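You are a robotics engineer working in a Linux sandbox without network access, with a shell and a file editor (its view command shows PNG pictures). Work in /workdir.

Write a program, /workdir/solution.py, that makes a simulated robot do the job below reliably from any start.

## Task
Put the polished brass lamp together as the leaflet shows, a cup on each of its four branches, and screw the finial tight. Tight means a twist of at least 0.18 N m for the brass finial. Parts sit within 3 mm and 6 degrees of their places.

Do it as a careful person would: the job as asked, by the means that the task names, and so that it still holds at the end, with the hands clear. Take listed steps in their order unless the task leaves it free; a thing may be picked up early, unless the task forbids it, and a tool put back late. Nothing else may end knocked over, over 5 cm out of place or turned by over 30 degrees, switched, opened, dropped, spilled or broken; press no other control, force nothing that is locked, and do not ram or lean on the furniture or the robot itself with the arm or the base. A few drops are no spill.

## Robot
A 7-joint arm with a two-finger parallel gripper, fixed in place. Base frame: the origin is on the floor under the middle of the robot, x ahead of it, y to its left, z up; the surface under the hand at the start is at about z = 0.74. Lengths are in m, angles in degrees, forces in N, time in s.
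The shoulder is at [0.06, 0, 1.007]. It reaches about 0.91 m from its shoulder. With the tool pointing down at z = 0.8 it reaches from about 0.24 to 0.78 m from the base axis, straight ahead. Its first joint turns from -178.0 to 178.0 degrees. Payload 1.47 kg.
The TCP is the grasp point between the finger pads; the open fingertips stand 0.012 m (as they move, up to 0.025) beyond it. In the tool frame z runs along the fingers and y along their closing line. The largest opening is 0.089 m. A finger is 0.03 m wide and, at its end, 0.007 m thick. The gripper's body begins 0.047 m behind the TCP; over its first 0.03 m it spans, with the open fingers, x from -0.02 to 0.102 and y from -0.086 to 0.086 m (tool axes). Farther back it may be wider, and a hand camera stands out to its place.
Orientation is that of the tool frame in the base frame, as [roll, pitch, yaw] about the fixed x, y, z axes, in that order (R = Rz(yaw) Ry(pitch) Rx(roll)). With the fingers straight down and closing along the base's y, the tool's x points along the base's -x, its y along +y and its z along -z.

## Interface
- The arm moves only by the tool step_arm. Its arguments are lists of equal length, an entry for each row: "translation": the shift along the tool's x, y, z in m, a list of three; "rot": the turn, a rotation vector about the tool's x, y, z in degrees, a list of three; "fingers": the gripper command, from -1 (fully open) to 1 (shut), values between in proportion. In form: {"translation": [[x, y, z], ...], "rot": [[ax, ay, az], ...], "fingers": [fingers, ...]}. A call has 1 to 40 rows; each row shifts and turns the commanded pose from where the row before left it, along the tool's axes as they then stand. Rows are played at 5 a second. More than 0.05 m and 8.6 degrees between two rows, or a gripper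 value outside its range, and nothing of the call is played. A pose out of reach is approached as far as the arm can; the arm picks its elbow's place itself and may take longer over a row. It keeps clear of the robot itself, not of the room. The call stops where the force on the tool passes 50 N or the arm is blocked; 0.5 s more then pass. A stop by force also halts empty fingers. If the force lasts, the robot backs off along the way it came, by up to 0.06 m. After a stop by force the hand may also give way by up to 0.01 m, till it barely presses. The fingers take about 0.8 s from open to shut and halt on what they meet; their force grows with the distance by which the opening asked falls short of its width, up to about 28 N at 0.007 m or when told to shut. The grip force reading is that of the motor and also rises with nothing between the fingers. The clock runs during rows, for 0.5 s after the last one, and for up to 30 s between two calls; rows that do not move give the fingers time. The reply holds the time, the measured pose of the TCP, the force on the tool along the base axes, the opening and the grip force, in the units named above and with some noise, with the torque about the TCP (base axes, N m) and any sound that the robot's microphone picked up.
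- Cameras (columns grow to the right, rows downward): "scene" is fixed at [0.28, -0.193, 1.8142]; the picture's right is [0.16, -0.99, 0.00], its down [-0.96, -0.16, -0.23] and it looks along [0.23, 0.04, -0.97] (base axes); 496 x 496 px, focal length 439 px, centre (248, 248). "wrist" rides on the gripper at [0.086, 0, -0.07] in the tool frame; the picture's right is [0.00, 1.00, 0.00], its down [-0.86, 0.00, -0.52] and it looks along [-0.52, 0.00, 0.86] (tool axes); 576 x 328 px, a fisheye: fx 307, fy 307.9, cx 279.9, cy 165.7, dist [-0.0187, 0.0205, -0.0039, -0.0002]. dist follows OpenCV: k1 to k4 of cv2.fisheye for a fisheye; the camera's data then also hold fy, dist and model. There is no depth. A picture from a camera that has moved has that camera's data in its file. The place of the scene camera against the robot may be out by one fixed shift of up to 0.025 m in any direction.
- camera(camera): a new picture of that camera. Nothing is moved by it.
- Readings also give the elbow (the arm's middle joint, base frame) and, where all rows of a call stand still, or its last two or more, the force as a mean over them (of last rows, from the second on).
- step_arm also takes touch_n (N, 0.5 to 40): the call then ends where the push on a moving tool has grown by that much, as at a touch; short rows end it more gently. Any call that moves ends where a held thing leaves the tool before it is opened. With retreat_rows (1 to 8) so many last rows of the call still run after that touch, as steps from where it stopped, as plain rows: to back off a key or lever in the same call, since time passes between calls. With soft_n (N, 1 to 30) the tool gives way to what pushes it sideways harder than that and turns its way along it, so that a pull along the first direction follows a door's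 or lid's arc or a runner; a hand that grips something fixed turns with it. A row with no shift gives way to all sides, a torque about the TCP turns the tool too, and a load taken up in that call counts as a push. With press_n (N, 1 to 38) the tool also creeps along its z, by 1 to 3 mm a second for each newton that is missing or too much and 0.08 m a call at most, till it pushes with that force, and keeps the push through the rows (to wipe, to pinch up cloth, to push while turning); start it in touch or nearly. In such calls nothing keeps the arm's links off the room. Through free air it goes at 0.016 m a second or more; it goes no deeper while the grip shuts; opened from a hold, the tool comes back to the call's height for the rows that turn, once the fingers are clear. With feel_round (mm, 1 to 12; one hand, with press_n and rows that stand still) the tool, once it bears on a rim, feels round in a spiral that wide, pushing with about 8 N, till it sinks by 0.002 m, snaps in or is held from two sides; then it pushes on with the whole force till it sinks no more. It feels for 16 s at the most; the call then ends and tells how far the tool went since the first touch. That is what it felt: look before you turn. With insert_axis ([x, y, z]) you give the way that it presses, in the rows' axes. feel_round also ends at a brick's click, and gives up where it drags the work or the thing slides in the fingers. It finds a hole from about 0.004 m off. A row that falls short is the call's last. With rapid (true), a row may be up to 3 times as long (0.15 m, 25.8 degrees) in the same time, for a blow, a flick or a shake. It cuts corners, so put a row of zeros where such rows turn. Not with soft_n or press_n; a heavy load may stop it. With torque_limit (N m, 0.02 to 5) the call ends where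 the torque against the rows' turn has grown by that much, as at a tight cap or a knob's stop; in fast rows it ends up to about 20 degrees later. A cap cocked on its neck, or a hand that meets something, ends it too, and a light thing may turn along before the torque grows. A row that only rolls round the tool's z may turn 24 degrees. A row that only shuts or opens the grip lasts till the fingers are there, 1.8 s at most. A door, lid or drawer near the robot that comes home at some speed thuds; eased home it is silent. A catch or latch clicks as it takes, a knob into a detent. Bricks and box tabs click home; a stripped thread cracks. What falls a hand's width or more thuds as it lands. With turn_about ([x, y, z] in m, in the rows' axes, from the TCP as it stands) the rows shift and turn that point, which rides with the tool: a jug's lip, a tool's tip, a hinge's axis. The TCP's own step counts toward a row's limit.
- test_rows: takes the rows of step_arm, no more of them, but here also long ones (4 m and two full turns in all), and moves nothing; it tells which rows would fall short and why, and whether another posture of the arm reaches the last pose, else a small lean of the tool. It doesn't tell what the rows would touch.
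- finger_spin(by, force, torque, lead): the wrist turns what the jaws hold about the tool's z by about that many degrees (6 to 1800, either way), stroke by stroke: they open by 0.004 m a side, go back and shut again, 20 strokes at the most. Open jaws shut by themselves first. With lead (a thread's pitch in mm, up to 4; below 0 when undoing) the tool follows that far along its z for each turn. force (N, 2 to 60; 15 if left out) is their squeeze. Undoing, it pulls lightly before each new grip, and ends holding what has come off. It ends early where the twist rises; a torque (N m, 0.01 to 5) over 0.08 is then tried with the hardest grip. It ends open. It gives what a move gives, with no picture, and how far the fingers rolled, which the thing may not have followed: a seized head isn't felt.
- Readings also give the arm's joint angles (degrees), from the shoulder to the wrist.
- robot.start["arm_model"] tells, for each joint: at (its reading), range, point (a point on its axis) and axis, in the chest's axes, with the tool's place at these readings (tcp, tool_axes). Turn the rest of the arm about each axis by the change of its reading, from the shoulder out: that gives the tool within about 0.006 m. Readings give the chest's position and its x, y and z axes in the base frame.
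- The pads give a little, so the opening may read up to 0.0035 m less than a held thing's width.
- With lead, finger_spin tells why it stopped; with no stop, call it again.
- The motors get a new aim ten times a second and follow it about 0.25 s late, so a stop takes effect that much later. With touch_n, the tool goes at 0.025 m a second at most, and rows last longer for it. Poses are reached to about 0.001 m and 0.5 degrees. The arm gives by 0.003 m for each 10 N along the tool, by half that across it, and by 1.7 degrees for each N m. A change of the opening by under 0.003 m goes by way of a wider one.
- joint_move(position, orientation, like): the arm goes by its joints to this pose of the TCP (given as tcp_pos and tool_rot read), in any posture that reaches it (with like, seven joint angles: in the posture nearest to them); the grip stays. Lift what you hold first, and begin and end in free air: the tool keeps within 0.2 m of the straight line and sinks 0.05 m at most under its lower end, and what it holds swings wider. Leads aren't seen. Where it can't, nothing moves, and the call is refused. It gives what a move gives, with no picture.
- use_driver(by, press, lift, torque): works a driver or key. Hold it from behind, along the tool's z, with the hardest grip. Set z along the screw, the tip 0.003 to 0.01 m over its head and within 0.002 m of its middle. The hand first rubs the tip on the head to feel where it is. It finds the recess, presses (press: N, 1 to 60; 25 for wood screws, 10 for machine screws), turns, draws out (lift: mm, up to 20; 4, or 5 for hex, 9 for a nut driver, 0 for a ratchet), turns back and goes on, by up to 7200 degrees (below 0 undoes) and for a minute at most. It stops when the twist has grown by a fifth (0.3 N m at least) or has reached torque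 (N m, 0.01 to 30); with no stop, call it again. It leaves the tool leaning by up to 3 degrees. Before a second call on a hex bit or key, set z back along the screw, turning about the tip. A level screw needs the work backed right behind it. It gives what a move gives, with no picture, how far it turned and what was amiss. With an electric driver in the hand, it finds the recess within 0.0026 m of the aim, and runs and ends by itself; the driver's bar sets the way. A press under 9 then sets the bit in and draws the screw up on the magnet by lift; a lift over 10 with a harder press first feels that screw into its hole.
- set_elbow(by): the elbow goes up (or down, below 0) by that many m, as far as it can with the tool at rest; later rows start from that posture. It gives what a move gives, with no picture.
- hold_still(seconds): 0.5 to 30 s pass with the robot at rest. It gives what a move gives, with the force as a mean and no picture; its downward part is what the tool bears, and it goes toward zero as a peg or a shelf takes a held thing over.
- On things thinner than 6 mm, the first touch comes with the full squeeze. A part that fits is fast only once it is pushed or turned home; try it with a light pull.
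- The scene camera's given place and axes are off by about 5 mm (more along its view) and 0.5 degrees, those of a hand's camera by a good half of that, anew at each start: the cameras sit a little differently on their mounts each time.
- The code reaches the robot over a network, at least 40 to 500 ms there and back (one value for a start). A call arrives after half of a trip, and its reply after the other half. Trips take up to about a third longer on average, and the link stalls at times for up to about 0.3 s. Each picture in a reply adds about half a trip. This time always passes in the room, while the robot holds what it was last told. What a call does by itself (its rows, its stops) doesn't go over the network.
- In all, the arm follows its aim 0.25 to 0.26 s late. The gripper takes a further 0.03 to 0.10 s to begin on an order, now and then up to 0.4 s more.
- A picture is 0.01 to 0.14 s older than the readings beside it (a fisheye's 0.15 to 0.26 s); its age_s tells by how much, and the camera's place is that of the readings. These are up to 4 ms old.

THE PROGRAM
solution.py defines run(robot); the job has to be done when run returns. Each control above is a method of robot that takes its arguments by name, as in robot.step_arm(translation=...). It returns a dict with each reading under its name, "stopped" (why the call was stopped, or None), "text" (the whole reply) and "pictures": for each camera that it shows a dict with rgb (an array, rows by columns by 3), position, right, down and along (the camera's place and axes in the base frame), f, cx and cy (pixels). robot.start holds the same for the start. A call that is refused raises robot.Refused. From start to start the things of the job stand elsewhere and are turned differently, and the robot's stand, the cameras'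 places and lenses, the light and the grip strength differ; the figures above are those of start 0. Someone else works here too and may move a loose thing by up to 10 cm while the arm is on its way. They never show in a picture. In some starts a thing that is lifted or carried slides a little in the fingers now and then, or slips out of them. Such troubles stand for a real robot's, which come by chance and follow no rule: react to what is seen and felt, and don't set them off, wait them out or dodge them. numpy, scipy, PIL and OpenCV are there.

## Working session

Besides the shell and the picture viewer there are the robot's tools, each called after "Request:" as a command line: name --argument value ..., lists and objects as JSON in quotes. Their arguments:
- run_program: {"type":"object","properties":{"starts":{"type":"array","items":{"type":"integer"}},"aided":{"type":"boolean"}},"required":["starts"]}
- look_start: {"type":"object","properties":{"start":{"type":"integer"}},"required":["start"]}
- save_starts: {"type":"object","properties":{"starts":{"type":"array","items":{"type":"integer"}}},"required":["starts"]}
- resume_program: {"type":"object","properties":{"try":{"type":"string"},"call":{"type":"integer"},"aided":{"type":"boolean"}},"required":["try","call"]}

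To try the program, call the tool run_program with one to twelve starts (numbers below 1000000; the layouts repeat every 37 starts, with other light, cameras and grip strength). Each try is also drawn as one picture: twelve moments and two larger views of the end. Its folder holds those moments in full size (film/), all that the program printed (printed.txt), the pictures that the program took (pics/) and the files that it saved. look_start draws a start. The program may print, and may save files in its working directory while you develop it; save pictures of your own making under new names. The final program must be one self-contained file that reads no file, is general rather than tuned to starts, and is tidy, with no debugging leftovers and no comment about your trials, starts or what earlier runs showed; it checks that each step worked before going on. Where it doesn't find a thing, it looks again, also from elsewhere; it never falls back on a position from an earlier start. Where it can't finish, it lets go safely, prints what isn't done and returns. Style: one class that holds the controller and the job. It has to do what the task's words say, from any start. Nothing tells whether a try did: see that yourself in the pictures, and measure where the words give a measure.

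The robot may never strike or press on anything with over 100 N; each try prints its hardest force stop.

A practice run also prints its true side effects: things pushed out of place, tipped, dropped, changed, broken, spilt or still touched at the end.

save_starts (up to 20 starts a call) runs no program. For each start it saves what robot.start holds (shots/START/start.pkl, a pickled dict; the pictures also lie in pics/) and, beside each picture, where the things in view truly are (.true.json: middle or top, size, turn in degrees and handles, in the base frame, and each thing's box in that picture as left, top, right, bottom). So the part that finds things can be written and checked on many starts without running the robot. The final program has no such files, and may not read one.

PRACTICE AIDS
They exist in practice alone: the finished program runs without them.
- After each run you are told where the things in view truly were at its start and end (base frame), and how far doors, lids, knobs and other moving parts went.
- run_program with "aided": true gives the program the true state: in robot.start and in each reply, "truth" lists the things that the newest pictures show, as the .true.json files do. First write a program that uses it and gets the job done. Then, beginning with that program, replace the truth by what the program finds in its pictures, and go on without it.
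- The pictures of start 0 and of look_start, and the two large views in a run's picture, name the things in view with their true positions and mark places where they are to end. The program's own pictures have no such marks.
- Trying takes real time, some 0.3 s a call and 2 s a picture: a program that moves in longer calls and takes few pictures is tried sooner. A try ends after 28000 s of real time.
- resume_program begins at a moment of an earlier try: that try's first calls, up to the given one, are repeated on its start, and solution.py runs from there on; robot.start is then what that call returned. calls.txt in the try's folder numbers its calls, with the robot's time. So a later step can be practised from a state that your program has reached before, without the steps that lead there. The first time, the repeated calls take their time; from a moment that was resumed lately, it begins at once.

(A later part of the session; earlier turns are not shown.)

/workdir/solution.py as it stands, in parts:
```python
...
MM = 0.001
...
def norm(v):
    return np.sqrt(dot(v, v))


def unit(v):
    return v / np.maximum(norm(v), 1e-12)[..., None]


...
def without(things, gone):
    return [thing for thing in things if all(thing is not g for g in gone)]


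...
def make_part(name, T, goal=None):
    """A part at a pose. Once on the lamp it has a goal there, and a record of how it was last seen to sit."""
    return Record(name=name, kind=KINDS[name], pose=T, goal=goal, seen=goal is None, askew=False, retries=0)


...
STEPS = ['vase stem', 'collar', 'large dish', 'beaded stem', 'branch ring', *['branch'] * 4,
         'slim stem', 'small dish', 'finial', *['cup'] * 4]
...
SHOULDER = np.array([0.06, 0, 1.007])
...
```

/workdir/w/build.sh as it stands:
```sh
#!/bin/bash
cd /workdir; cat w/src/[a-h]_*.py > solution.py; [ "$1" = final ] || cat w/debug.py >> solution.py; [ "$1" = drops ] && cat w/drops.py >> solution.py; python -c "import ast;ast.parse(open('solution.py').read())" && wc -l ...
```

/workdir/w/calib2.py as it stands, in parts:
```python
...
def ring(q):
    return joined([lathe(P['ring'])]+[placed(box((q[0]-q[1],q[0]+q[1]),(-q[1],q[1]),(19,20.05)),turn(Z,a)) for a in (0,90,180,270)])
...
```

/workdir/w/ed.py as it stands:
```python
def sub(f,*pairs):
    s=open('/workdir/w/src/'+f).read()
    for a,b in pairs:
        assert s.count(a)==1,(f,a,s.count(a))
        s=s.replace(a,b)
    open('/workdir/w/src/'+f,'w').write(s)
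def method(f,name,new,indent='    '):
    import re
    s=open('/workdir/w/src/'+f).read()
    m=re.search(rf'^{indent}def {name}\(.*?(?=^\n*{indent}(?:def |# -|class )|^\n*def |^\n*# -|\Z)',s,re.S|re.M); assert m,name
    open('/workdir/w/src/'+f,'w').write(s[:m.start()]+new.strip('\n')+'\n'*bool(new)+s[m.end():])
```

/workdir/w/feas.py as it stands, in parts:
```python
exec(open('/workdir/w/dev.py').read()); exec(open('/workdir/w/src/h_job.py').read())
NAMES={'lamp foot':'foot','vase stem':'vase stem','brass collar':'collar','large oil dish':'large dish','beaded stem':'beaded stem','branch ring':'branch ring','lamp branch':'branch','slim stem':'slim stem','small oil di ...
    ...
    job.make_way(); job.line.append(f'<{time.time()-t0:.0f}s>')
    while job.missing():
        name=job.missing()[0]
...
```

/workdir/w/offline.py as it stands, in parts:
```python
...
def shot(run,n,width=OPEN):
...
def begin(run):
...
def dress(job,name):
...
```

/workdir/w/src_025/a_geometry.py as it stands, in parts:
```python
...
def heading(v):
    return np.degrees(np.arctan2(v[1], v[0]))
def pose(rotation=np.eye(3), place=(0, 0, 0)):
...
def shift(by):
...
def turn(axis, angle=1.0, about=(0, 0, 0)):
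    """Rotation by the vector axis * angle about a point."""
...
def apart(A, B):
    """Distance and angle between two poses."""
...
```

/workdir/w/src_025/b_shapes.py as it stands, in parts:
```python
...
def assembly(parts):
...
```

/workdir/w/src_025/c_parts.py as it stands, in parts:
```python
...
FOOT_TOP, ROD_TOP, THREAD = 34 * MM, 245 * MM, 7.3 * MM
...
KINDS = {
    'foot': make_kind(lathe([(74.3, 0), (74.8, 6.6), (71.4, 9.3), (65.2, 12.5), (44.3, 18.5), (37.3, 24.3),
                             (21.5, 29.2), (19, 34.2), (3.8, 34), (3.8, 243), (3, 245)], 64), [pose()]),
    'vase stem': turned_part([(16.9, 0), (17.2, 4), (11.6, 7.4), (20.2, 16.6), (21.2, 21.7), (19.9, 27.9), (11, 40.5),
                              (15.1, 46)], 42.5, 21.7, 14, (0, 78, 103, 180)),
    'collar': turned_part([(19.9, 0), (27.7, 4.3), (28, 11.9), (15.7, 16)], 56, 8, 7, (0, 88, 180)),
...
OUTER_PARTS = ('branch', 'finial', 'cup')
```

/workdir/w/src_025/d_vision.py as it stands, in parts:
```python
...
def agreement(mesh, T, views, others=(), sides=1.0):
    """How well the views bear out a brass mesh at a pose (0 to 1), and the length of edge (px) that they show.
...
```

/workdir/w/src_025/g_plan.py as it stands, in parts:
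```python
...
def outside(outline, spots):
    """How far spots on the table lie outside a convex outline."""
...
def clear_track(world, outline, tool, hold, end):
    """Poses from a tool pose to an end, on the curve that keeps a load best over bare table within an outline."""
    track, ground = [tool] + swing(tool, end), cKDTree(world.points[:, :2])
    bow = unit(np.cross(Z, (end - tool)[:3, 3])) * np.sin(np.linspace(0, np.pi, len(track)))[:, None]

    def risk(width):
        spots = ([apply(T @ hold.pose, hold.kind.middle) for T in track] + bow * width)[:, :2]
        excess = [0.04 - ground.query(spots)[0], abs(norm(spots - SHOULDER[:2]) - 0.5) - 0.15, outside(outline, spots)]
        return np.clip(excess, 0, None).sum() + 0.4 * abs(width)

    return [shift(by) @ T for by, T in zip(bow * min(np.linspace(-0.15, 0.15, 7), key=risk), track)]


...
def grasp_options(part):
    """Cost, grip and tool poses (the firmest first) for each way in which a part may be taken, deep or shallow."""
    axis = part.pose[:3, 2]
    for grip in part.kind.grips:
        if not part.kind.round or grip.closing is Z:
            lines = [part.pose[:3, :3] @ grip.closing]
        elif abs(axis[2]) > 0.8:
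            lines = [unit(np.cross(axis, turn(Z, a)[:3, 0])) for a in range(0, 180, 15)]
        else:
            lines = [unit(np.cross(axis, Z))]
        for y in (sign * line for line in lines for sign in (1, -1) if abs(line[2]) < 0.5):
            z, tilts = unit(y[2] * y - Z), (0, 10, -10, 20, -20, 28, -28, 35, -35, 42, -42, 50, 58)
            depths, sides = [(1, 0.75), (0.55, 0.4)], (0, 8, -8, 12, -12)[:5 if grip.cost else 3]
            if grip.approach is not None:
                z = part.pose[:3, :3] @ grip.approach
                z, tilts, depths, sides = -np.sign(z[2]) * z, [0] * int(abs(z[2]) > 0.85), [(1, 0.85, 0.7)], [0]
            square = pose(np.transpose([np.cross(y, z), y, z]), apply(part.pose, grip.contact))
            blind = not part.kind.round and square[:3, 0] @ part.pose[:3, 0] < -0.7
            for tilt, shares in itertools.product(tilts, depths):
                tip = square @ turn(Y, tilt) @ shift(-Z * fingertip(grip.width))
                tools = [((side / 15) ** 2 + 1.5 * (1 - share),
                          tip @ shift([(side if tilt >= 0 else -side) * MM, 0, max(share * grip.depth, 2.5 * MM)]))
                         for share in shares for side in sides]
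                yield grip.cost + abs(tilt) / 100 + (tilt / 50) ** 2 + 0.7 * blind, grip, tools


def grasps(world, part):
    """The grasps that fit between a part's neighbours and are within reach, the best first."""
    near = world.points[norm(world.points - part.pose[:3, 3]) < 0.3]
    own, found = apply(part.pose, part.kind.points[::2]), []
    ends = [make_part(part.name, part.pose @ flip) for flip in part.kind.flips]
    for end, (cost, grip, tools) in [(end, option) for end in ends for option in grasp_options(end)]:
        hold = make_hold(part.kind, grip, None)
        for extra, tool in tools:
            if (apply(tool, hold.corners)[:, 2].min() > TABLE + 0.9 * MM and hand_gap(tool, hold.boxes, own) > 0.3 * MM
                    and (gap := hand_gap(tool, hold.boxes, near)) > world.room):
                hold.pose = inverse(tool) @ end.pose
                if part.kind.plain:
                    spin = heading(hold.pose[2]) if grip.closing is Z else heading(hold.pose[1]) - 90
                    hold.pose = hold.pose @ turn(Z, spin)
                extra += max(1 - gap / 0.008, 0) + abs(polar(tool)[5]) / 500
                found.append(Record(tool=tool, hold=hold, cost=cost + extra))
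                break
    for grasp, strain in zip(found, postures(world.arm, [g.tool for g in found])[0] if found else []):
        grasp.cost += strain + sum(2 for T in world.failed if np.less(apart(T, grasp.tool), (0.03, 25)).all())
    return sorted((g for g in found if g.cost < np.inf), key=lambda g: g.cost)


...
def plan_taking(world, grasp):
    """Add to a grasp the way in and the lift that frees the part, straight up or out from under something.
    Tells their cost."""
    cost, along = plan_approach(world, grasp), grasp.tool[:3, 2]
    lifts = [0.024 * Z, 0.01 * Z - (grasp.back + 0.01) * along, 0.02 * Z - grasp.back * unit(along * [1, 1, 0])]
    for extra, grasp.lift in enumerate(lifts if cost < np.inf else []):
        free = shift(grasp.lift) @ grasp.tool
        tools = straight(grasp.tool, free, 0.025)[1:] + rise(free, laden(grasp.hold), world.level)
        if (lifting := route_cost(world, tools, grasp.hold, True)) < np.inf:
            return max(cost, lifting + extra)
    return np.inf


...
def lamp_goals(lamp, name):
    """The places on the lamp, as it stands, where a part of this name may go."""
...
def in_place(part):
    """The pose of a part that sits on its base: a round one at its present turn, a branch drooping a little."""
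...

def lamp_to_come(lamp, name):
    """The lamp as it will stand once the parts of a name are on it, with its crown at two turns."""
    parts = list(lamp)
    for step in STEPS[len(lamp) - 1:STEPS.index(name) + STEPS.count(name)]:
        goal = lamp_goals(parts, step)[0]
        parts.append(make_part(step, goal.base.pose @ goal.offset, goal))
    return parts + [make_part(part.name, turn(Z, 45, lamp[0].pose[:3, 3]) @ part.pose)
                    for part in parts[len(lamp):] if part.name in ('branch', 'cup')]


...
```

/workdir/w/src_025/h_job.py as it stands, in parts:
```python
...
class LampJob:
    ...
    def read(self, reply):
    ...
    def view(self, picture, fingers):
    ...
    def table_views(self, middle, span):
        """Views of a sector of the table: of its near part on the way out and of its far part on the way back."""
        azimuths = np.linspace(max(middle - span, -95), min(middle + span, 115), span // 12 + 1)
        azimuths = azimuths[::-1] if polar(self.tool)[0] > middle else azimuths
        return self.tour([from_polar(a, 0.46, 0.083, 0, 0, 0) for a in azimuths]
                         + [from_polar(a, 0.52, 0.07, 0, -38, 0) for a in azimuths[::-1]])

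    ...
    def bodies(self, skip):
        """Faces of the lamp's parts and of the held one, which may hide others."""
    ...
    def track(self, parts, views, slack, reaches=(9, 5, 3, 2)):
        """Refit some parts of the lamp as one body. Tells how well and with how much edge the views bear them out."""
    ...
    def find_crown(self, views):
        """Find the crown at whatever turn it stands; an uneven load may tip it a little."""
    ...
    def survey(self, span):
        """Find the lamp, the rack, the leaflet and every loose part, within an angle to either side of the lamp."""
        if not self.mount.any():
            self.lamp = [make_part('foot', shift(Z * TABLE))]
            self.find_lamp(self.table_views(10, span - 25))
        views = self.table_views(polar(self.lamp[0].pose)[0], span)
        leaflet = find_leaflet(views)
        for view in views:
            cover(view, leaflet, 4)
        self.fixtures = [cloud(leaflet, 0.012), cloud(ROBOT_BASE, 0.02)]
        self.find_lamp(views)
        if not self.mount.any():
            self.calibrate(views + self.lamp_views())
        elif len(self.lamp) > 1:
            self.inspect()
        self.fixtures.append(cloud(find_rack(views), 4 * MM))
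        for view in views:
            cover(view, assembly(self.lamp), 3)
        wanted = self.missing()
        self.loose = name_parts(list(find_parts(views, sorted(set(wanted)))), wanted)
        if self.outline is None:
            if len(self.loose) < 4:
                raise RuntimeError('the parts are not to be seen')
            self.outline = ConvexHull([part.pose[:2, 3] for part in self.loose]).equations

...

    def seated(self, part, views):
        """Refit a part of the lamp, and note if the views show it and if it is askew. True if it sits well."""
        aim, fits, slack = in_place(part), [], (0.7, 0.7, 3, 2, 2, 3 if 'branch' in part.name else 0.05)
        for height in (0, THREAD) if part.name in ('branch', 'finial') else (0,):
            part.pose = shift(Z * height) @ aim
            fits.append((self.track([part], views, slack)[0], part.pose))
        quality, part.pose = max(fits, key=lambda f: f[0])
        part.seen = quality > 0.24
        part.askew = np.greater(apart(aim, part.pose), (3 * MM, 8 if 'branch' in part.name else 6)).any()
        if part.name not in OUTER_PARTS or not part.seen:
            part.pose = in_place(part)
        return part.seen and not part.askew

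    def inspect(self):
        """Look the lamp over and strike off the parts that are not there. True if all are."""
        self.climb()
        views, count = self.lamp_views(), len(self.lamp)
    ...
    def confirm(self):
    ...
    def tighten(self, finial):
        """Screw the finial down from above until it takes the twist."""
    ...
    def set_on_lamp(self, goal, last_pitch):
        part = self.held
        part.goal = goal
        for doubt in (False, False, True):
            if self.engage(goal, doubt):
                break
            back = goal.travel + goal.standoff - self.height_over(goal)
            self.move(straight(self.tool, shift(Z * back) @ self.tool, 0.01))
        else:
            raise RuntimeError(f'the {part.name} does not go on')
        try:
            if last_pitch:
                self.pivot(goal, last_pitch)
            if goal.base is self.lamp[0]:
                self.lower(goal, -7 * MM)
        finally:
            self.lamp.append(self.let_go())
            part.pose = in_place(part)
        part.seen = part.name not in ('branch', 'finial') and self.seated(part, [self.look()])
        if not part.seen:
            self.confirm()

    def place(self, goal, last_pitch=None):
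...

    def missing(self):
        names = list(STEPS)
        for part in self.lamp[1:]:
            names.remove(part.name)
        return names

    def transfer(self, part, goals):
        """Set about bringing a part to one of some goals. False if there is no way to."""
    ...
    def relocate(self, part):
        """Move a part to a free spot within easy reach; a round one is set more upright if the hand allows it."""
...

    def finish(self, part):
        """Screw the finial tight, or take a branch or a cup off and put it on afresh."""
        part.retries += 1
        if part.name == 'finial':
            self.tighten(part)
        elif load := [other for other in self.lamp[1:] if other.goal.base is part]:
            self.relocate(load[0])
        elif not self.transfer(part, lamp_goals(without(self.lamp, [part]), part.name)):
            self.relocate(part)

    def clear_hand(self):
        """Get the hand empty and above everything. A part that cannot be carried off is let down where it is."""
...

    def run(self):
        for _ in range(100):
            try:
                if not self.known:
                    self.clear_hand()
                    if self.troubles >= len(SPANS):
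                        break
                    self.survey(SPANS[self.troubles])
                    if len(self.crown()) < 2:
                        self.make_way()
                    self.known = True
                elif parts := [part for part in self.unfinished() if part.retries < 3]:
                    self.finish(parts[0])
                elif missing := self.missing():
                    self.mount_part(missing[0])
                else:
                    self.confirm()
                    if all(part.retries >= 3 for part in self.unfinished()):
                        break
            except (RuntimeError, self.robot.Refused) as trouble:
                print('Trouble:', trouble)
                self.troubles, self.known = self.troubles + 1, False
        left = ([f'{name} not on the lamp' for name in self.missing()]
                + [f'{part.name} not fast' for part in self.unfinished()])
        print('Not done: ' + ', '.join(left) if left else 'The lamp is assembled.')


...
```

Request:
resume_program --try "025_start118" --call 2 --aided true

```text
start 118: the program crashed; ended at 65 s after 33 calls; force stops 0; side effects: none; picture: runs/026_start118/film.png
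truly, at the start (base frame, m): lamp foot middle [0.497, 0.297, 0.862], turned 133.0 degrees; vase stem middle [0.37, 0.364, 0.763], turned 67.0 degrees; brass collar middle [0.152, 0.495, 0.748], turned -76.0 degrees; large oil dish middle [0.198, 0.339, 0.753], turned -18.0 degrees; beaded stem middle [0.252, 0.466, 0.759], turned 118.0 degrees; branch ring middle [0.395, 0.549, 0.75], turned 65.0 degrees; slim stem middle [0.478, 0.541, 0.755], turned 141.0 degrees; small oil dish middle [0.381, 0.185, 0.75], turned 4.0 degrees; lamp branch middle [0.633, 0.121, 0.773], turned -136.0 degrees; oil cup middle [0.721, 0.065, 0.754], turned -1.0 degrees; lamp branch middle [0.784, 0.237, 0.748], turned 155.0 degrees; oil cup middle [0.499, 0.075, 0.754], turned -102.0 degrees; lamp branch middle [0.833, 0.022, 0.763], turned -30.0 degrees; oil cup middle [0.643, -0.015, 0.754], turned -60.0 degrees; lamp branch middle [0.667, 0.296, 0.763], turned -141.0 degrees; oil cup middle [0.544, -0.035, 0.754], turned -22.0 degrees
truly, at the end (base frame, m): lamp foot middle [0.497, 0.297, 0.862], turned 133.0 degrees; vase stem middle [0.37, 0.364, 0.763], turned 67.0 degrees; brass collar middle [0.152, 0.495, 0.748], turned -76.0 degrees; large oil dish middle [0.198, 0.339, 0.753], turned -18.0 degrees; beaded stem middle [0.252, 0.466, 0.759], turned 118.0 degrees; branch ring middle [0.395, 0.549, 0.75], turned 65.0 degrees; slim stem middle [0.478, 0.541, 0.755], turned 141.0 degrees; small oil dish middle [0.381, 0.185, 0.75], turned 4.0 degrees; lamp branch middle [0.633, 0.121, 0.773], turned -136.0 degrees; oil cup middle [0.721, 0.065, 0.754], turned -1.0 degrees; lamp branch middle [0.784, 0.237, 0.748], turned 155.0 degrees; oil cup middle [0.499, 0.075,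 0.754], turned -102.0 degrees; lamp branch middle [0.833, 0.022, 0.763], turned -30.0 degrees; oil cup middle [0.643, -0.015, 0.754], turned -60.0 degrees; lamp branch middle [0.667, 0.296, 0.763], turned -141.0 degrees; oil cup middle [0.544, -0.035, 0.754], turned -22.0 degrees
[-51.07   0.46] [-19.  -4. -31. 101.  -2.  83.   2.] [ 0.07 -0.03  1.3 ] -0.001
[-27.37   0.46] [ -8.  -4. -19. 101.  -2.  83.   1.] [ 0.09 -0.02  1.3 ] 0.0
[-3.48  0.46] [  3.  -3.  -7. 100.  -0.  83.   1.] [ 0.1 -0.   1.3] 0.001
[20.08  0.46] [ 14.  -4.   5. 101.   0.  83.  -0.] [0.09 0.01 1.3 ] -0.001
[43.79  0.46] [ 26.  -4.  18. 101.   1.  83.  -1.] [0.08 0.03 1.3 ] 0.001
[67.68  0.46] [ 37.  -4.  29. 101.   2.  83.  -2.] [0.06 0.03 1.3 ] -0.001
[91.11  0.46] [ 48.  -5.  41. 101.   3.  83.  -3.] [0.04 0.03 1.3 ] 0.001
[115.02   0.46] [104.  -4.  10. 101.   1.  83.  -1.] [0.04 0.03 1.3 ] 0.001
[114.99   0.52] [110. -17.   5. 132.   3.  27.  -2.] [ 0.07 -0.03  1.3 ] 0.0
[91.34  0.52] [ 96. -17.  -4. 133.  -2.  26.   1.] [ 0.07 -0.03  1.3 ] -0.0
[67.61  0.52] [ 81. -17. -12. 132.  -9.  27.   7.] [ 0.06 -0.04  1.3 ] -0.001
[43.79  0.52] [ 67. -18. -22. 132. -14.  27.  10.] [ 0.06 -0.05  1.3 ] 0.003
[20.37  0.52] [ 52. -19. -30. 132. -21.  28.  16.] [ 0.05 -0.06  1.3 ] 0.002
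[-3.74  0.52] [ 37. -22. -38. 131. -26.  29.  19.] [ 0.03 -0.07  1.29] 0.01
[-27.41   0.52] [ 21. -24. -44. 131. -34.  31.  24.] [-0.01 -0.07  1.29] 0.011
[-51.01   0.52] [  5. -27. -50. 130. -41.  35.  29.] [-0.04 -0.05  1.28] 0.02
[-61.05   0.46] [-32.  -4. -28. 100.  -2.  83.   1.] [ 0.07 -0.03  1.3 ] 0.002
[-35.89   0.46] [-20.  -3. -15. 101.  -1.  83.   1.] [ 0.09 -0.02  1.3 ] 0.002
[-10.73   0.46] [ -8.  -4.  -3. 101.  -0.  83.  -0.] [ 0.09 -0.01  1.3 ] -0.002
[14.41  0.46] [  4.  -4.  10. 100.   1.  83.  -0.] [0.09 0.01 1.3 ] -0.001
[39.64  0.46] [ 17.  -4.  22. 101.   1.  83.  -1.] [0.08 0.03 1.31] -0.004
[64.52  0.46] [ 29.  -4.  34. 100.   2.  83.  -2.] [0.07 0.04 1.3 ] 0.003
[90.01  0.46] [ 41.  -5.  47. 100.   3.  83.  -2.] [0.05 0.04 1.3 ] -0.001
[115.02   0.46] [ 92.  -4.  22. 100.   1.  83.  -1.] [0.04 0.03 1.31] -0.003
stopped in row 1: the arm was blocked (arm near the robot's body); the commanded pose is now the measured one [ 92.  -4.  22. 100.   2.  83.  -1.] [0.0402, 0.0266, 1.3059] [-0.5  0.   0.5]
Traceback (most recent call last):
  File "solution.py", line 1755, in run
    raise ValueError('motion test only')
ValueError: motion test only
```

```bash
cd /workdir; w/build.sh final; cat > w/t10.py <<'E'
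exec(open('/workdir/w/offline.py').read())
for s in sys.argv[1:]:
    run='025_start'+s; job,r=begin(run)
    dress(job,'cup'); views=[job.view(*shot(run,n)) for n in r[-1]]
    for _ in range(2): job.track(job.lamp,views,(3,3,.01,.01,.01,.01)); job.find_crown(views)
    out=f'{s} mz{job.mount[2]*1e3:.1f} '
    for part in job.lamp[1:]:
        if part.name in OUTER_PARTS:
            aim=in_place(part); out+=' '+part.name[0]+':'; P=[]
            for h in (0,THREAD) if part.name!='cup' else (0,):
                part.pose=shift(Z*h)@aim; q=job.track([part],views,(.7,.7,3,2,2,3 if part.name=='branch' else .05)); d,a=apart(aim,part.pose); P.append(part.pose)
                out+=f'{q[0]*100:.0f}/{d*1e3*np.sign((part.pose-aim)[2,3]):.1f}'+(f'/{a:.0f}' if a>2.5 else '')+','
            part.pose=P[0]
    print(out,flush=True)
E
export OMP_NUM_THREADS=1; python w/t10.py 112 113 114 115 116 117 & python w/t10.py 118 119 120 121 122 123; wait
```

```text
1740 solution.py
118 mz-1.1  b:39/0.5,35/1.5, b:44/-0.9,38/1.7, b:43/1.0,39/2.0, b:40/-1.7,38/0.5, f:36/-0.3,30/1.6, c:69/-1.3, c:68/0.4, c:70/-0.9, c:70/-1.5,
112 mz4.1  b:38/0.9,32/2.1, b:42/1.0,40/1.6, b:41/-0.8,38/0.3, b:37/0.5,33/1.9, f:37/0.3,32/1.4, c:71/0.2, c:63/-0.5, c:75/-1.0, c:72/-1.2,
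119 mz2.2  b:45/1.2,45/1.9, b:43/1.1,43/1.6, b:39/-0.6,38/0.6, b:37/1.6,36/2.4, f:35/0.8,30/2.5, c:56/0.4, c:51/-1.0, c:66/-1.1, c:64/-0.7,
113 mz1.8  b:47/1.1,43/2.5, b:43/-1.0,42/0.9, b:38/-0.4,34/0.9, b:40/0.7,36/1.3, f:37/-0.6,28/2.1, c:64/-1.2, c:74/-1.3, c:75/-1.0, c:73/0.5,
120 mz1.1  b:44/1.2,43/1.9, b:42/1.3,41/2.1, b:41/1.4,39/2.3, b:42/-0.7,41/0.2, f:38/0.4,30/2.6, c:73/-0.8, c:70/-0.6, c:74/-0.8, c:72/-1.2,
114 mz-0.2  b:46/1.2,44/1.9, b:43/1.1,39/2.7, b:46/-1.1,46/-0.5, b:45/0.9,42/1.5, f:36/-0.8,29/2.5, c:64/0.4, c:68/-1.1, c:75/-1.3, c:74/1.0,
121 mz-5.2  b:43/0.9,43/1.5, b:41/1.4,40/2.6, b:34/1.0,33/1.7, b:36/1.4,34/3.7, f:35/0.7,26/3.6, c:50/-0.9, c:59/-1.1, c:72/-1.1, c:71/-0.4,
115 mz-5.7  b:3/-1.4,3/8.2, b:5/1.4,5/6.6, b:24/1.3/3,19/6.3, b:11/0.8,13/8.7, f:12/-0.9,11/8.6, c:4/0.8, c:4/0.3, c:7/-0.6, c:7/-0.7,
122 mz2.1  b:43/1.1,42/1.9, b:41/-0.6,41/0.3, b:43/1.3,42/2.7, b:45/1.1,43/1.9, f:36/-0.2,27/3.4, c:71/-0.6, c:66/-1.4, c:11/-1.8, c:68/-0.5,
116 mz-2.3  b:43/1.4,43/2.0, b:41/1.6,39/2.3, b:40/-0.7,39/0.6, b:42/1.1,41/2.0, f:38/0.9,34/2.4, c:62/-0.5, c:63/-0.6, c:69/-1.4, c:71/-0.2,
123 mz2.2  b:39/1.3,37/2.4, b:40/1.0,40/2.1, b:38/-0.7,37/0.7, b:36/1.4,34/1.9, f:33/0.7,27/2.8, c:64/0.7, c:55/-1.4, c:72/-0.6, c:68/-1.3,
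117 mz5.6  b:34/1.0,30/2.4, b:38/1.0,35/2.2, b:37/-0.5,35/0.8, b:33/1.0,32/1.9, f:34/0.5,32/1.5, c:63/-0.4, c:57/-1.0, c:62/-1.0, c:63/-1.0,
```

```bash
cd /workdir; python - <<'E'
exec(open('/workdir/w/ed.py').read())
method('h_job.py','seated','''
    def seated(self, part, views):
        """Refit a part of the lamp, and note if the views show it and if it is askew. True if it sits well.
        It takes clearer evidence to doubt a part that has been seen to sit well."""
        aim, fits, slack = in_place(part), [], (0.7, 0.7, 3, 2, 2, 3 if 'branch' in part.name else 0.05)
        limits = (4.5 * MM if part.seen and not part.askew else 3 * MM, 8 if 'branch' in part.name else 6)
        for height in (0, THREAD) if part.name in ('branch', 'finial') else (0,):
            part.pose = shift(Z * height) @ aim
            fits.append(Record(quality=self.track([part], views, slack)[0], pose=part.pose, raised=height > 0))
        part.pose = max(fits, key=lambda f: f.quality - 0.03 * f.raised).pose
        part.seen = max(f.quality for f in fits) > 0.24
        part.askew = np.greater(apart(aim, part.pose), limits).any()
        if part.name not in OUTER_PARTS or not part.seen:
            part.pose = in_place(part)
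        return part.seen and not part.askew
''')
method('h_job.py','finish','''
    def finish(self, part):
        """Screw the finial tight, or put a cup on afresh, or a branch as long as no dish is over it."""
        part.retries += 1
        if part.name == 'finial':
            self.tighten(part)
        elif part.name == 'branch' and 'small dish' not in self.missing():
            self.confirm()
        elif not self.transfer(part, lamp_goals(without(self.lamp, [part]), part.name)):
            self.relocate(part)
''')
sub('h_job.py',
('''        if not part.seen:
            self.confirm()
''','''        if not part.seen or part.name == 'branch ring':
            self.confirm()
'''),
('max(middle - span, -95), min(middle + span, 115)','max(middle - span, -90), min(middle + span, 100)'),
('''            except (RuntimeError, self.robot.Refused) as trouble:
''','''            except Exception as trouble:
'''),
('''    def run(self):
''','''    def run(self):
        """Take step after step. After any trouble, clear the hand and look at everything afresh."""
'''))
sub('g_plan.py',
('''    for step in STEPS[len(lamp) - 1:STEPS.index(name) + STEPS.count(name)]:
        goal = lamp_goals(parts, step)[0]
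''','''    for step in [step for step in missing_from(lamp) if STEPS.index(step) <= STEPS.index(name)]:
        goal = lamp_goals(parts, step)[0]
'''),
('''def lamp_to_come(lamp, name):
''','''def missing_from(lamp):
    """Names of the parts that have yet to go on, in their order."""
    return list((Counter(STEPS) - Counter(part.name for part in lamp)).elements())


def lamp_to_come(lamp, name):
'''),
('''    for grip in part.kind.grips:
''','''    for grip in part.kind.grips[:1] if part.goal else part.kind.grips:
'''),
('''make_part(part.name, part.pose @ flip) for flip''','''make_part(part.name, part.pose @ flip, part.goal) for flip'''),
('''Record(tool=tool, hold=hold, cost=cost + extra))''','''Record(tool=tool, hold=hold, cost=cost + extra, on_lamp=bool(part.goal)))'''),
('''    lifts = [0.024 * Z, 0.01 * Z - (grasp.back + 0.01) * along, 0.02 * Z - grasp.back * unit(along * [1, 1, 0])]
''','''    slants = [0.01 * Z - (grasp.back + 0.01) * along, 0.02 * Z - grasp.back * unit(along * [1, 1, 0])]
    lifts = [0.024 * Z] + ([] if grasp.on_lamp else slants)
'''),
('''        excess = [0.04 - ground.query(spots)[0], abs(norm(spots - SHOULDER[:2]) - 0.5) - 0.15, outside(outline, spots)]
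''','''        excess = [0.04 - ground.query(spots)[0], abs(norm(spots - SHOULDER[:2]) - 0.5) - 0.15,
                  outside(outline, spots) + 0.05]
'''),
('''best over bare table within an outline.''','''best over bare table, well inside an outline.'''))
method('h_job.py','missing','''
    def missing(self):
        return missing_from(self.lamp)
''')
s=open('w/src/h_job.py').read().replace('''    def missing(self):
        return missing_from(self.lamp)

''','').replace('self.missing()','missing_from(self.lamp)')
open('w/src/h_job.py','w').write(s)
E
sed -i 's/job.missing()/missing_from(job.lamp)/g' w/feas.py w/mc.py; w/build.sh final; awk 'length>120{print FNR": "length": "$0}' solution.py; diff -r w/src_025 w/src | grep -c .; grep -n "\.goal\b" w/src/h_job.py w/src/e_search.py; cat w/mc.py
```

```text
1744 solution.py
98
w/src/h_job.py:277:        self.lamp[1:] = [part for part in self.lamp[1:] if part.seen and part.goal.base.seen]
w/src/h_job.py:310:        part.hold, part.goal, part.origin, part.seen, part.askew = hold, None, part.pose, False, False
w/src/h_job.py:412:        part.goal = goal
w/src/h_job.py:446:        part.goal = None
w/src/h_job.py:449:                return self.place(placing.goal)
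w/src/h_job.py:462:            self.place(placing.goal, placing.pitch)
w/src/h_job.py:504:        goal = grasp.placing.goal
w/src/h_job.py:567:            if part.goal:
w/src/h_job.py:568:                part.pose = part.goal.base.pose @ part.goal.offset
# mc.py seed count: dry recovery from random drops
exec(open('/workdir/w/feas.py').read().split("if __name__")[0])
rng=np.random.default_rng(int(sys.argv[1])); only=set(map(int,sys.argv[3:]))
def case(rng):
    s=int(rng.integers(37)); k=int(rng.integers(16)); name=STEPS[k]
    st=pickle.load(open(f'shots/{s}/start.pkl','rb')); job=Dry(Record(start=st)); loose=layout(s); job.line=[]
    job.lamp=[make_part("foot",shift(p.pose[:3,3])) for p in loose if p.name=='foot']; job.loose=[p for p in loose if p.name!='foot']
    for n in set(STEPS):
        for _ in range(STEPS.count(n)-sum(p.name==n for p in job.loose)):
            job.fixtures=[]; g=table_goals(job.world(),ConvexHull([p.pose[:2,3] for p in job.loose]).equations,KINDS[n],KINDS[n].rests[0])[0]; job.loose.append(make_part(n,g.base.pose))
    L=job.lamp[0].pose[:3,3]; az=heading(L)
    job.fixtures=[cloud(ROBOT_BASE,0.02),cloud(placed(LEAFLET,shift(L+0.2*unit(L*[1,1,0]))@turn(Z,az)),0.012)]
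    job.outline=ConvexHull([p.pose[:2,3] for p in job.loose]).equations
    for n in STEPS[:k]:
        job.loose=without(job.loose,[next(p for p in job.loose if p.name==n)]); g=min(lamp_goals(job.lamp,n),key=lambda g:g.cost); job.lamp.append(make_part(n,g.base.pose@g.offset,g))
    part=next(p for p in job.loose if p.name==name); w=job.world(part); kind=part.kind
    t=rng.random(); P0=apply(part.pose,kind.middle); P=P0+(L-P0)*t+rng.normal(0,0.075,3); P[2]=TABLE
    rest=kind.rests[rng.integers(len(kind.rests))*("dish" not in name)]; T=shift(P)@turn(Z,rng.random()*360)@rest
    low=cKDTree(w.points[w.points[:,2]<0.80,:2]); away=turn(Z,rng.random()*360)[:3,0]
    while low.query(apply(T,kind.shell)[:,:2])[0].min()<0.002: T=shift(away*0.003)@T
    part.pose=T; return s,k,job,part
if __name__=='__main__':
  for i in range(int(sys.argv[2])):
    s,k,job,part=case(rng); P=apply(part.pose,part.kind.middle); name=part.name; t0=time.time(); L=job.lamp[0].pose[:3,3]
    if only and i not in only or norm((P-SHOULDER)[:2])<0.24: continue
    head=f'{i} s{s} k{k} {name} r{norm((P-SHOULDER)[:2]):.2f} dl{norm((P-L)[:2]):.3f} side{wrap(heading(P-L)-heading(L)):.0f} ln{lean(part.pose):.0f} ax{wrap(heading(part.pose[:3,2 if part.kind.round else 0])-heading(P-L)):.0f}'
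    for o in [o for o in job.loose if o.name==name and o is not part]: o.name='x'+name if 0 else None
    n0=len(job.lamp); ok=False
    try:
        for _ in range(8):
            job.mount_part(name)
            if len(job.lamp)>n0: ok=True; break
    except RuntimeError as e: pass
    print('ok  ' if ok else 'FAIL',head,f'{time.time()-t0:.0f}s',len(job.line),*(job.line if only or not ok else []),flush=True)
```

```bash
cd /workdir; echo 'def wrap(a): return (a + 180) % 360 - 180' >> w/dev.py; cat > w/t11.py <<'E'
exec(open('/workdir/w/offline.py').read())
for s in sys.argv[1:]:
    run='025_start'+s; job,r=begin(run); dress(job,'branch ring'); base=list(job.lamp)
    for ns in [x for x in r if 240<x[0]<420][:2]:
        views=[job.view(*shot(run,n)) for n in ns]; job.lamp=list(base)
        job.track(job.lamp,views,(3,3,.01,.01,.01,.01)); ring=base[-1]; ring.pose=in_place(ring)
        mesh,others,c=assembly([ring]),job.bodies([ring]),ring.pose[:3,3]
        q=np.array([agreement(mesh,turn(Z,a,c),views,others)[0] for a in range(-45,45,3)]); k=q.argmax(); rest=np.roll(q,-k)[5:-4].max()
        job.find_crown(views); a1=heading(ring.pose[:,0])%90
        goal=lamp_goals(job.lamp,'branch')[0]; job.lamp.append(make_part('branch',ring.pose@goal.offset,goal)); job.find_crown(views)
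        print(s,ns[0],f'ring {a1:.1f} with branch {heading(ring.pose[:,0])%90:.1f} peak {q.max():.2f} next {rest:.2f} branch q {agreement(KINDS["branch"].mesh,job.lamp[-1].pose,views)[0]:.2f}',flush=True)
E
export OMP_NUM_THREADS=1; python w/t11.py 112 113 114 115 116 117 & python w/t11.py 118 119 120 121 122 123; wait; V=1 python w/feas.py 11
```

```text
112 361 ring 17.7 with branch 17.1 peak 0.48 next 0.41 branch q 0.06
118 260 ring 17.0 with branch 85.8 peak 0.11 next 0.11 branch q 0.08
118 354 ring 83.3 with branch 83.4 peak 0.40 next 0.34 branch q 0.46
112 398 ring 18.1 with branch 18.5 peak 0.47 next 0.40 branch q 0.41
119 277 ring 43.0 with branch 43.3 peak 0.34 next 0.31 branch q 0.42
113 305 ring 17.6 with branch 17.8 peak 0.46 next 0.40 branch q 0.47
119 315 ring 43.9 with branch 43.3 peak 0.31 next 0.27 branch q 0.44
113 343 ring 17.3 with branch 17.2 peak 0.44 next 0.38 branch q 0.48
120 311 ring 45.3 with branch 45.3 peak 0.44 next 0.38 branch q 0.48
114 347 ring 48.2 with branch 48.6 peak 0.47 next 0.40 branch q 0.46
120 348 ring 49.6 with branch 49.7 peak 0.44 next 0.39 branch q 0.45
114 383 ring 48.7 with branch 48.6 peak 0.43 next 0.37 branch q 0.48
121 376 ring 87.5 with branch 87.2 peak 0.36 next 0.31 branch q 0.42
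115 281 ring 80.8 with branch 81.2 peak 0.37 next 0.32 branch q 0.42
121 411 ring 87.8 with branch 88.1 peak 0.35 next 0.30 branch q 0.40
115 318 ring 77.9 with branch 78.3 peak 0.36 next 0.33 branch q 0.39
122 281 ring 20.0 with branch 19.6 peak 0.50 next 0.42 branch q 0.46
116 280 ring 47.9 with branch 47.8 peak 0.44 next 0.37 branch q 0.45
122 322 ring 19.8 with branch 20.6 peak 0.42 next 0.37 branch q 0.47
116 317 ring 49.9 with branch 48.9 peak 0.39 next 0.35 branch q 0.46
123 278 ring 30.4 with branch 29.8 peak 0.36 next 0.32 branch q 0.43
117 300 ring 28.3 with branch 28.5 peak 0.41 next 0.36 branch q 0.39
123 314 ring 31.0 with branch 30.7 peak 0.32 next 0.29 branch q 0.38
117 336 ring 28.4 with branch 28.4 peak 0.36 next 0.32 branch q 0.42
vase stem [ 0.34 -0.28  0.77] [ 0.39 -0.16  1.04] bow0.15 0.0s 8 8 8 8 8 19 29 29 26 cost 0.01
collar [0.4  0.26 0.76] [ 0.39 -0.16  1.03] bow0.05 0.1s 8 8 8 8 8 8 8 8 8 8 8 8 21 27 29 29 29 26 cost 0.01
large dish [0.37 0.08 0.78] [ 0.39 -0.16  1.04] bow0.10 0.2s 8 8 8 8 8 8 8 25 27 29 29 26 cost 0.01
beaded stem [ 0.59 -0.17  0.78] [ 0.39 -0.16  1.05] bow0.10 0.0s 8 8 8 8 14 23 29 29 26 cost 0.0
branch ring [0.63 0.2  0.76] [ 0.39 -0.16  1.03] bow0.10 0.1s 8 8 8 8 8 8 8 14 21 27 29 29 29 26 cost 0.01
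branch [ 0.66 -0.39  0.8 ] [ 0.43 -0.15  1.02] bow0.00 0.1s 8 8 8 8 8 8 8 8 8 8 8 8 8 8 8 8 8 8 8 14 14 14 21 21 27 27 27 23 cost 0.01
branch [ 0.66 -0.23  0.79] [ 0.35 -0.17  1.02] bow0.05 0.2s 8 8 8 8 8 8 8 8 8 8 8 8 8 8 8 8 8 8 8 8 8 8 8 14 14 14 14 14 21 21 21 21 27 27 27 27 29 29 29 29 23 cost 0.06
branch [ 0.49 -0.36  0.8 ] [ 0.4  -0.2   1.02] bow0.00 0.0s 8 8 8 14 21 27 27 23 cost 0.0
branch [ 0.6  -0.54  0.79] [0.44 0.18 0.82] bow0.15 0.1s 8 8 8 8 8 12 12 19 23 23 23 21 14 10 8 8 8 8 8 3 cost 0.14
branch [0.44 0.18 0.79] [ 0.38 -0.12  1.02] bow0.05 0.1s 8 8 8 8 8 8 8 8 12 17 23 27 27 23 cost 0.0
slim stem [ 0.53 -0.05  0.79] [ 0.39 -0.16  1.05] bow0.10 0.1s 19 19 19 14 17 23 29 29 26 cost 0.0
small dish [0.58 0.03 0.77] [ 0.39 -0.16  1.04] bow0.10 0.1s 8 8 10 10 21 23 27 29 29 26 cost 0.0
cup [ 0.73 -0.44  0.78] [ 0.29 -0.18  1.01] bow0.05 0.1s 10 10 8 8 8 8 8 10 14 17 19 23 23 23 25 25 25 25 24 cost 0.23
cup [ 0.5  -0.6   0.78] [ 0.48 -0.13  1.01] bow0.05 0.1s 8 8 8 8 8 12 12 17 21 23 24 24 24 cost 0.07
cup [ 0.4  -0.42  0.78] [ 0.41 -0.25  1.01] bow0.00 0.1s 8 10 14 21 23 24 24 24 cost 0.0
cup [ 0.32 -0.47  0.78] [ 0.36 -0.06  1.01] bow0.15 0.1s 8 8 8 8 8 8 8 12 21 25 29 29 29 29 24 cost 0.0
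11 14s <3s> [branch r0.79 g7 t20 d11 c1.0 4->4] cup r0.85 g46 t28 d15 c1.1;
```

```bash
cd /workdir; w/build.sh final; cp -r w/src w/src_027; tail -45 solution.py
```

```text
1744 solution.py
        elif self.holding():
            self.move(straight(self.tool, shift(Z * (TABLE - self.tool[2, 3])) @ self.tool, 5 * MM), touch_n=3)
            self.loose.append(self.let_go())
        elif self.held:
            part, self.held = self.held, None
            if part.goal:
                part.pose = part.goal.base.pose @ part.goal.offset
                self.lamp.append(part)
        if self.lamp and self.tool[2, 3] < 1.04:
            if self.fingers > 0.99:
                self.grip(self.width + 0.012)
            self.move(straight(self.tool, self.tool @ shift(-Z * 0.03), 0.02))
            self.climb()
        self.home()

    def run(self):
        """Take step after step. After any trouble, clear the hand and look at everything afresh."""
        for _ in range(100):
            try:
                if not self.known:
                    self.clear_hand()
                    if self.troubles >= len(SPANS):
                        break
                    self.survey(SPANS[self.troubles])
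                    if len(self.crown()) < 2:
                        self.make_way()
                    self.known = True
                elif parts := [part for part in self.unfinished() if part.retries < 3]:
                    self.finish(parts[0])
                elif missing := missing_from(self.lamp):
                    self.mount_part(missing[0])
                else:
                    self.confirm()
                    if all(part.retries >= 3 for part in self.unfinished()):
                        break
            except Exception as trouble:
                print('Trouble:', trouble)
                self.troubles, self.known = self.troubles + 1, False
        left = ([f'{name} not on the lamp' for name in missing_from(self.lamp)]
                + [f'{part.name} not fast' for part in self.unfinished()])
        print('Not done: ' + ', '.join(left) if left else 'The lamp is assembled.')


def run(robot):
    LampJob(robot).run()
```

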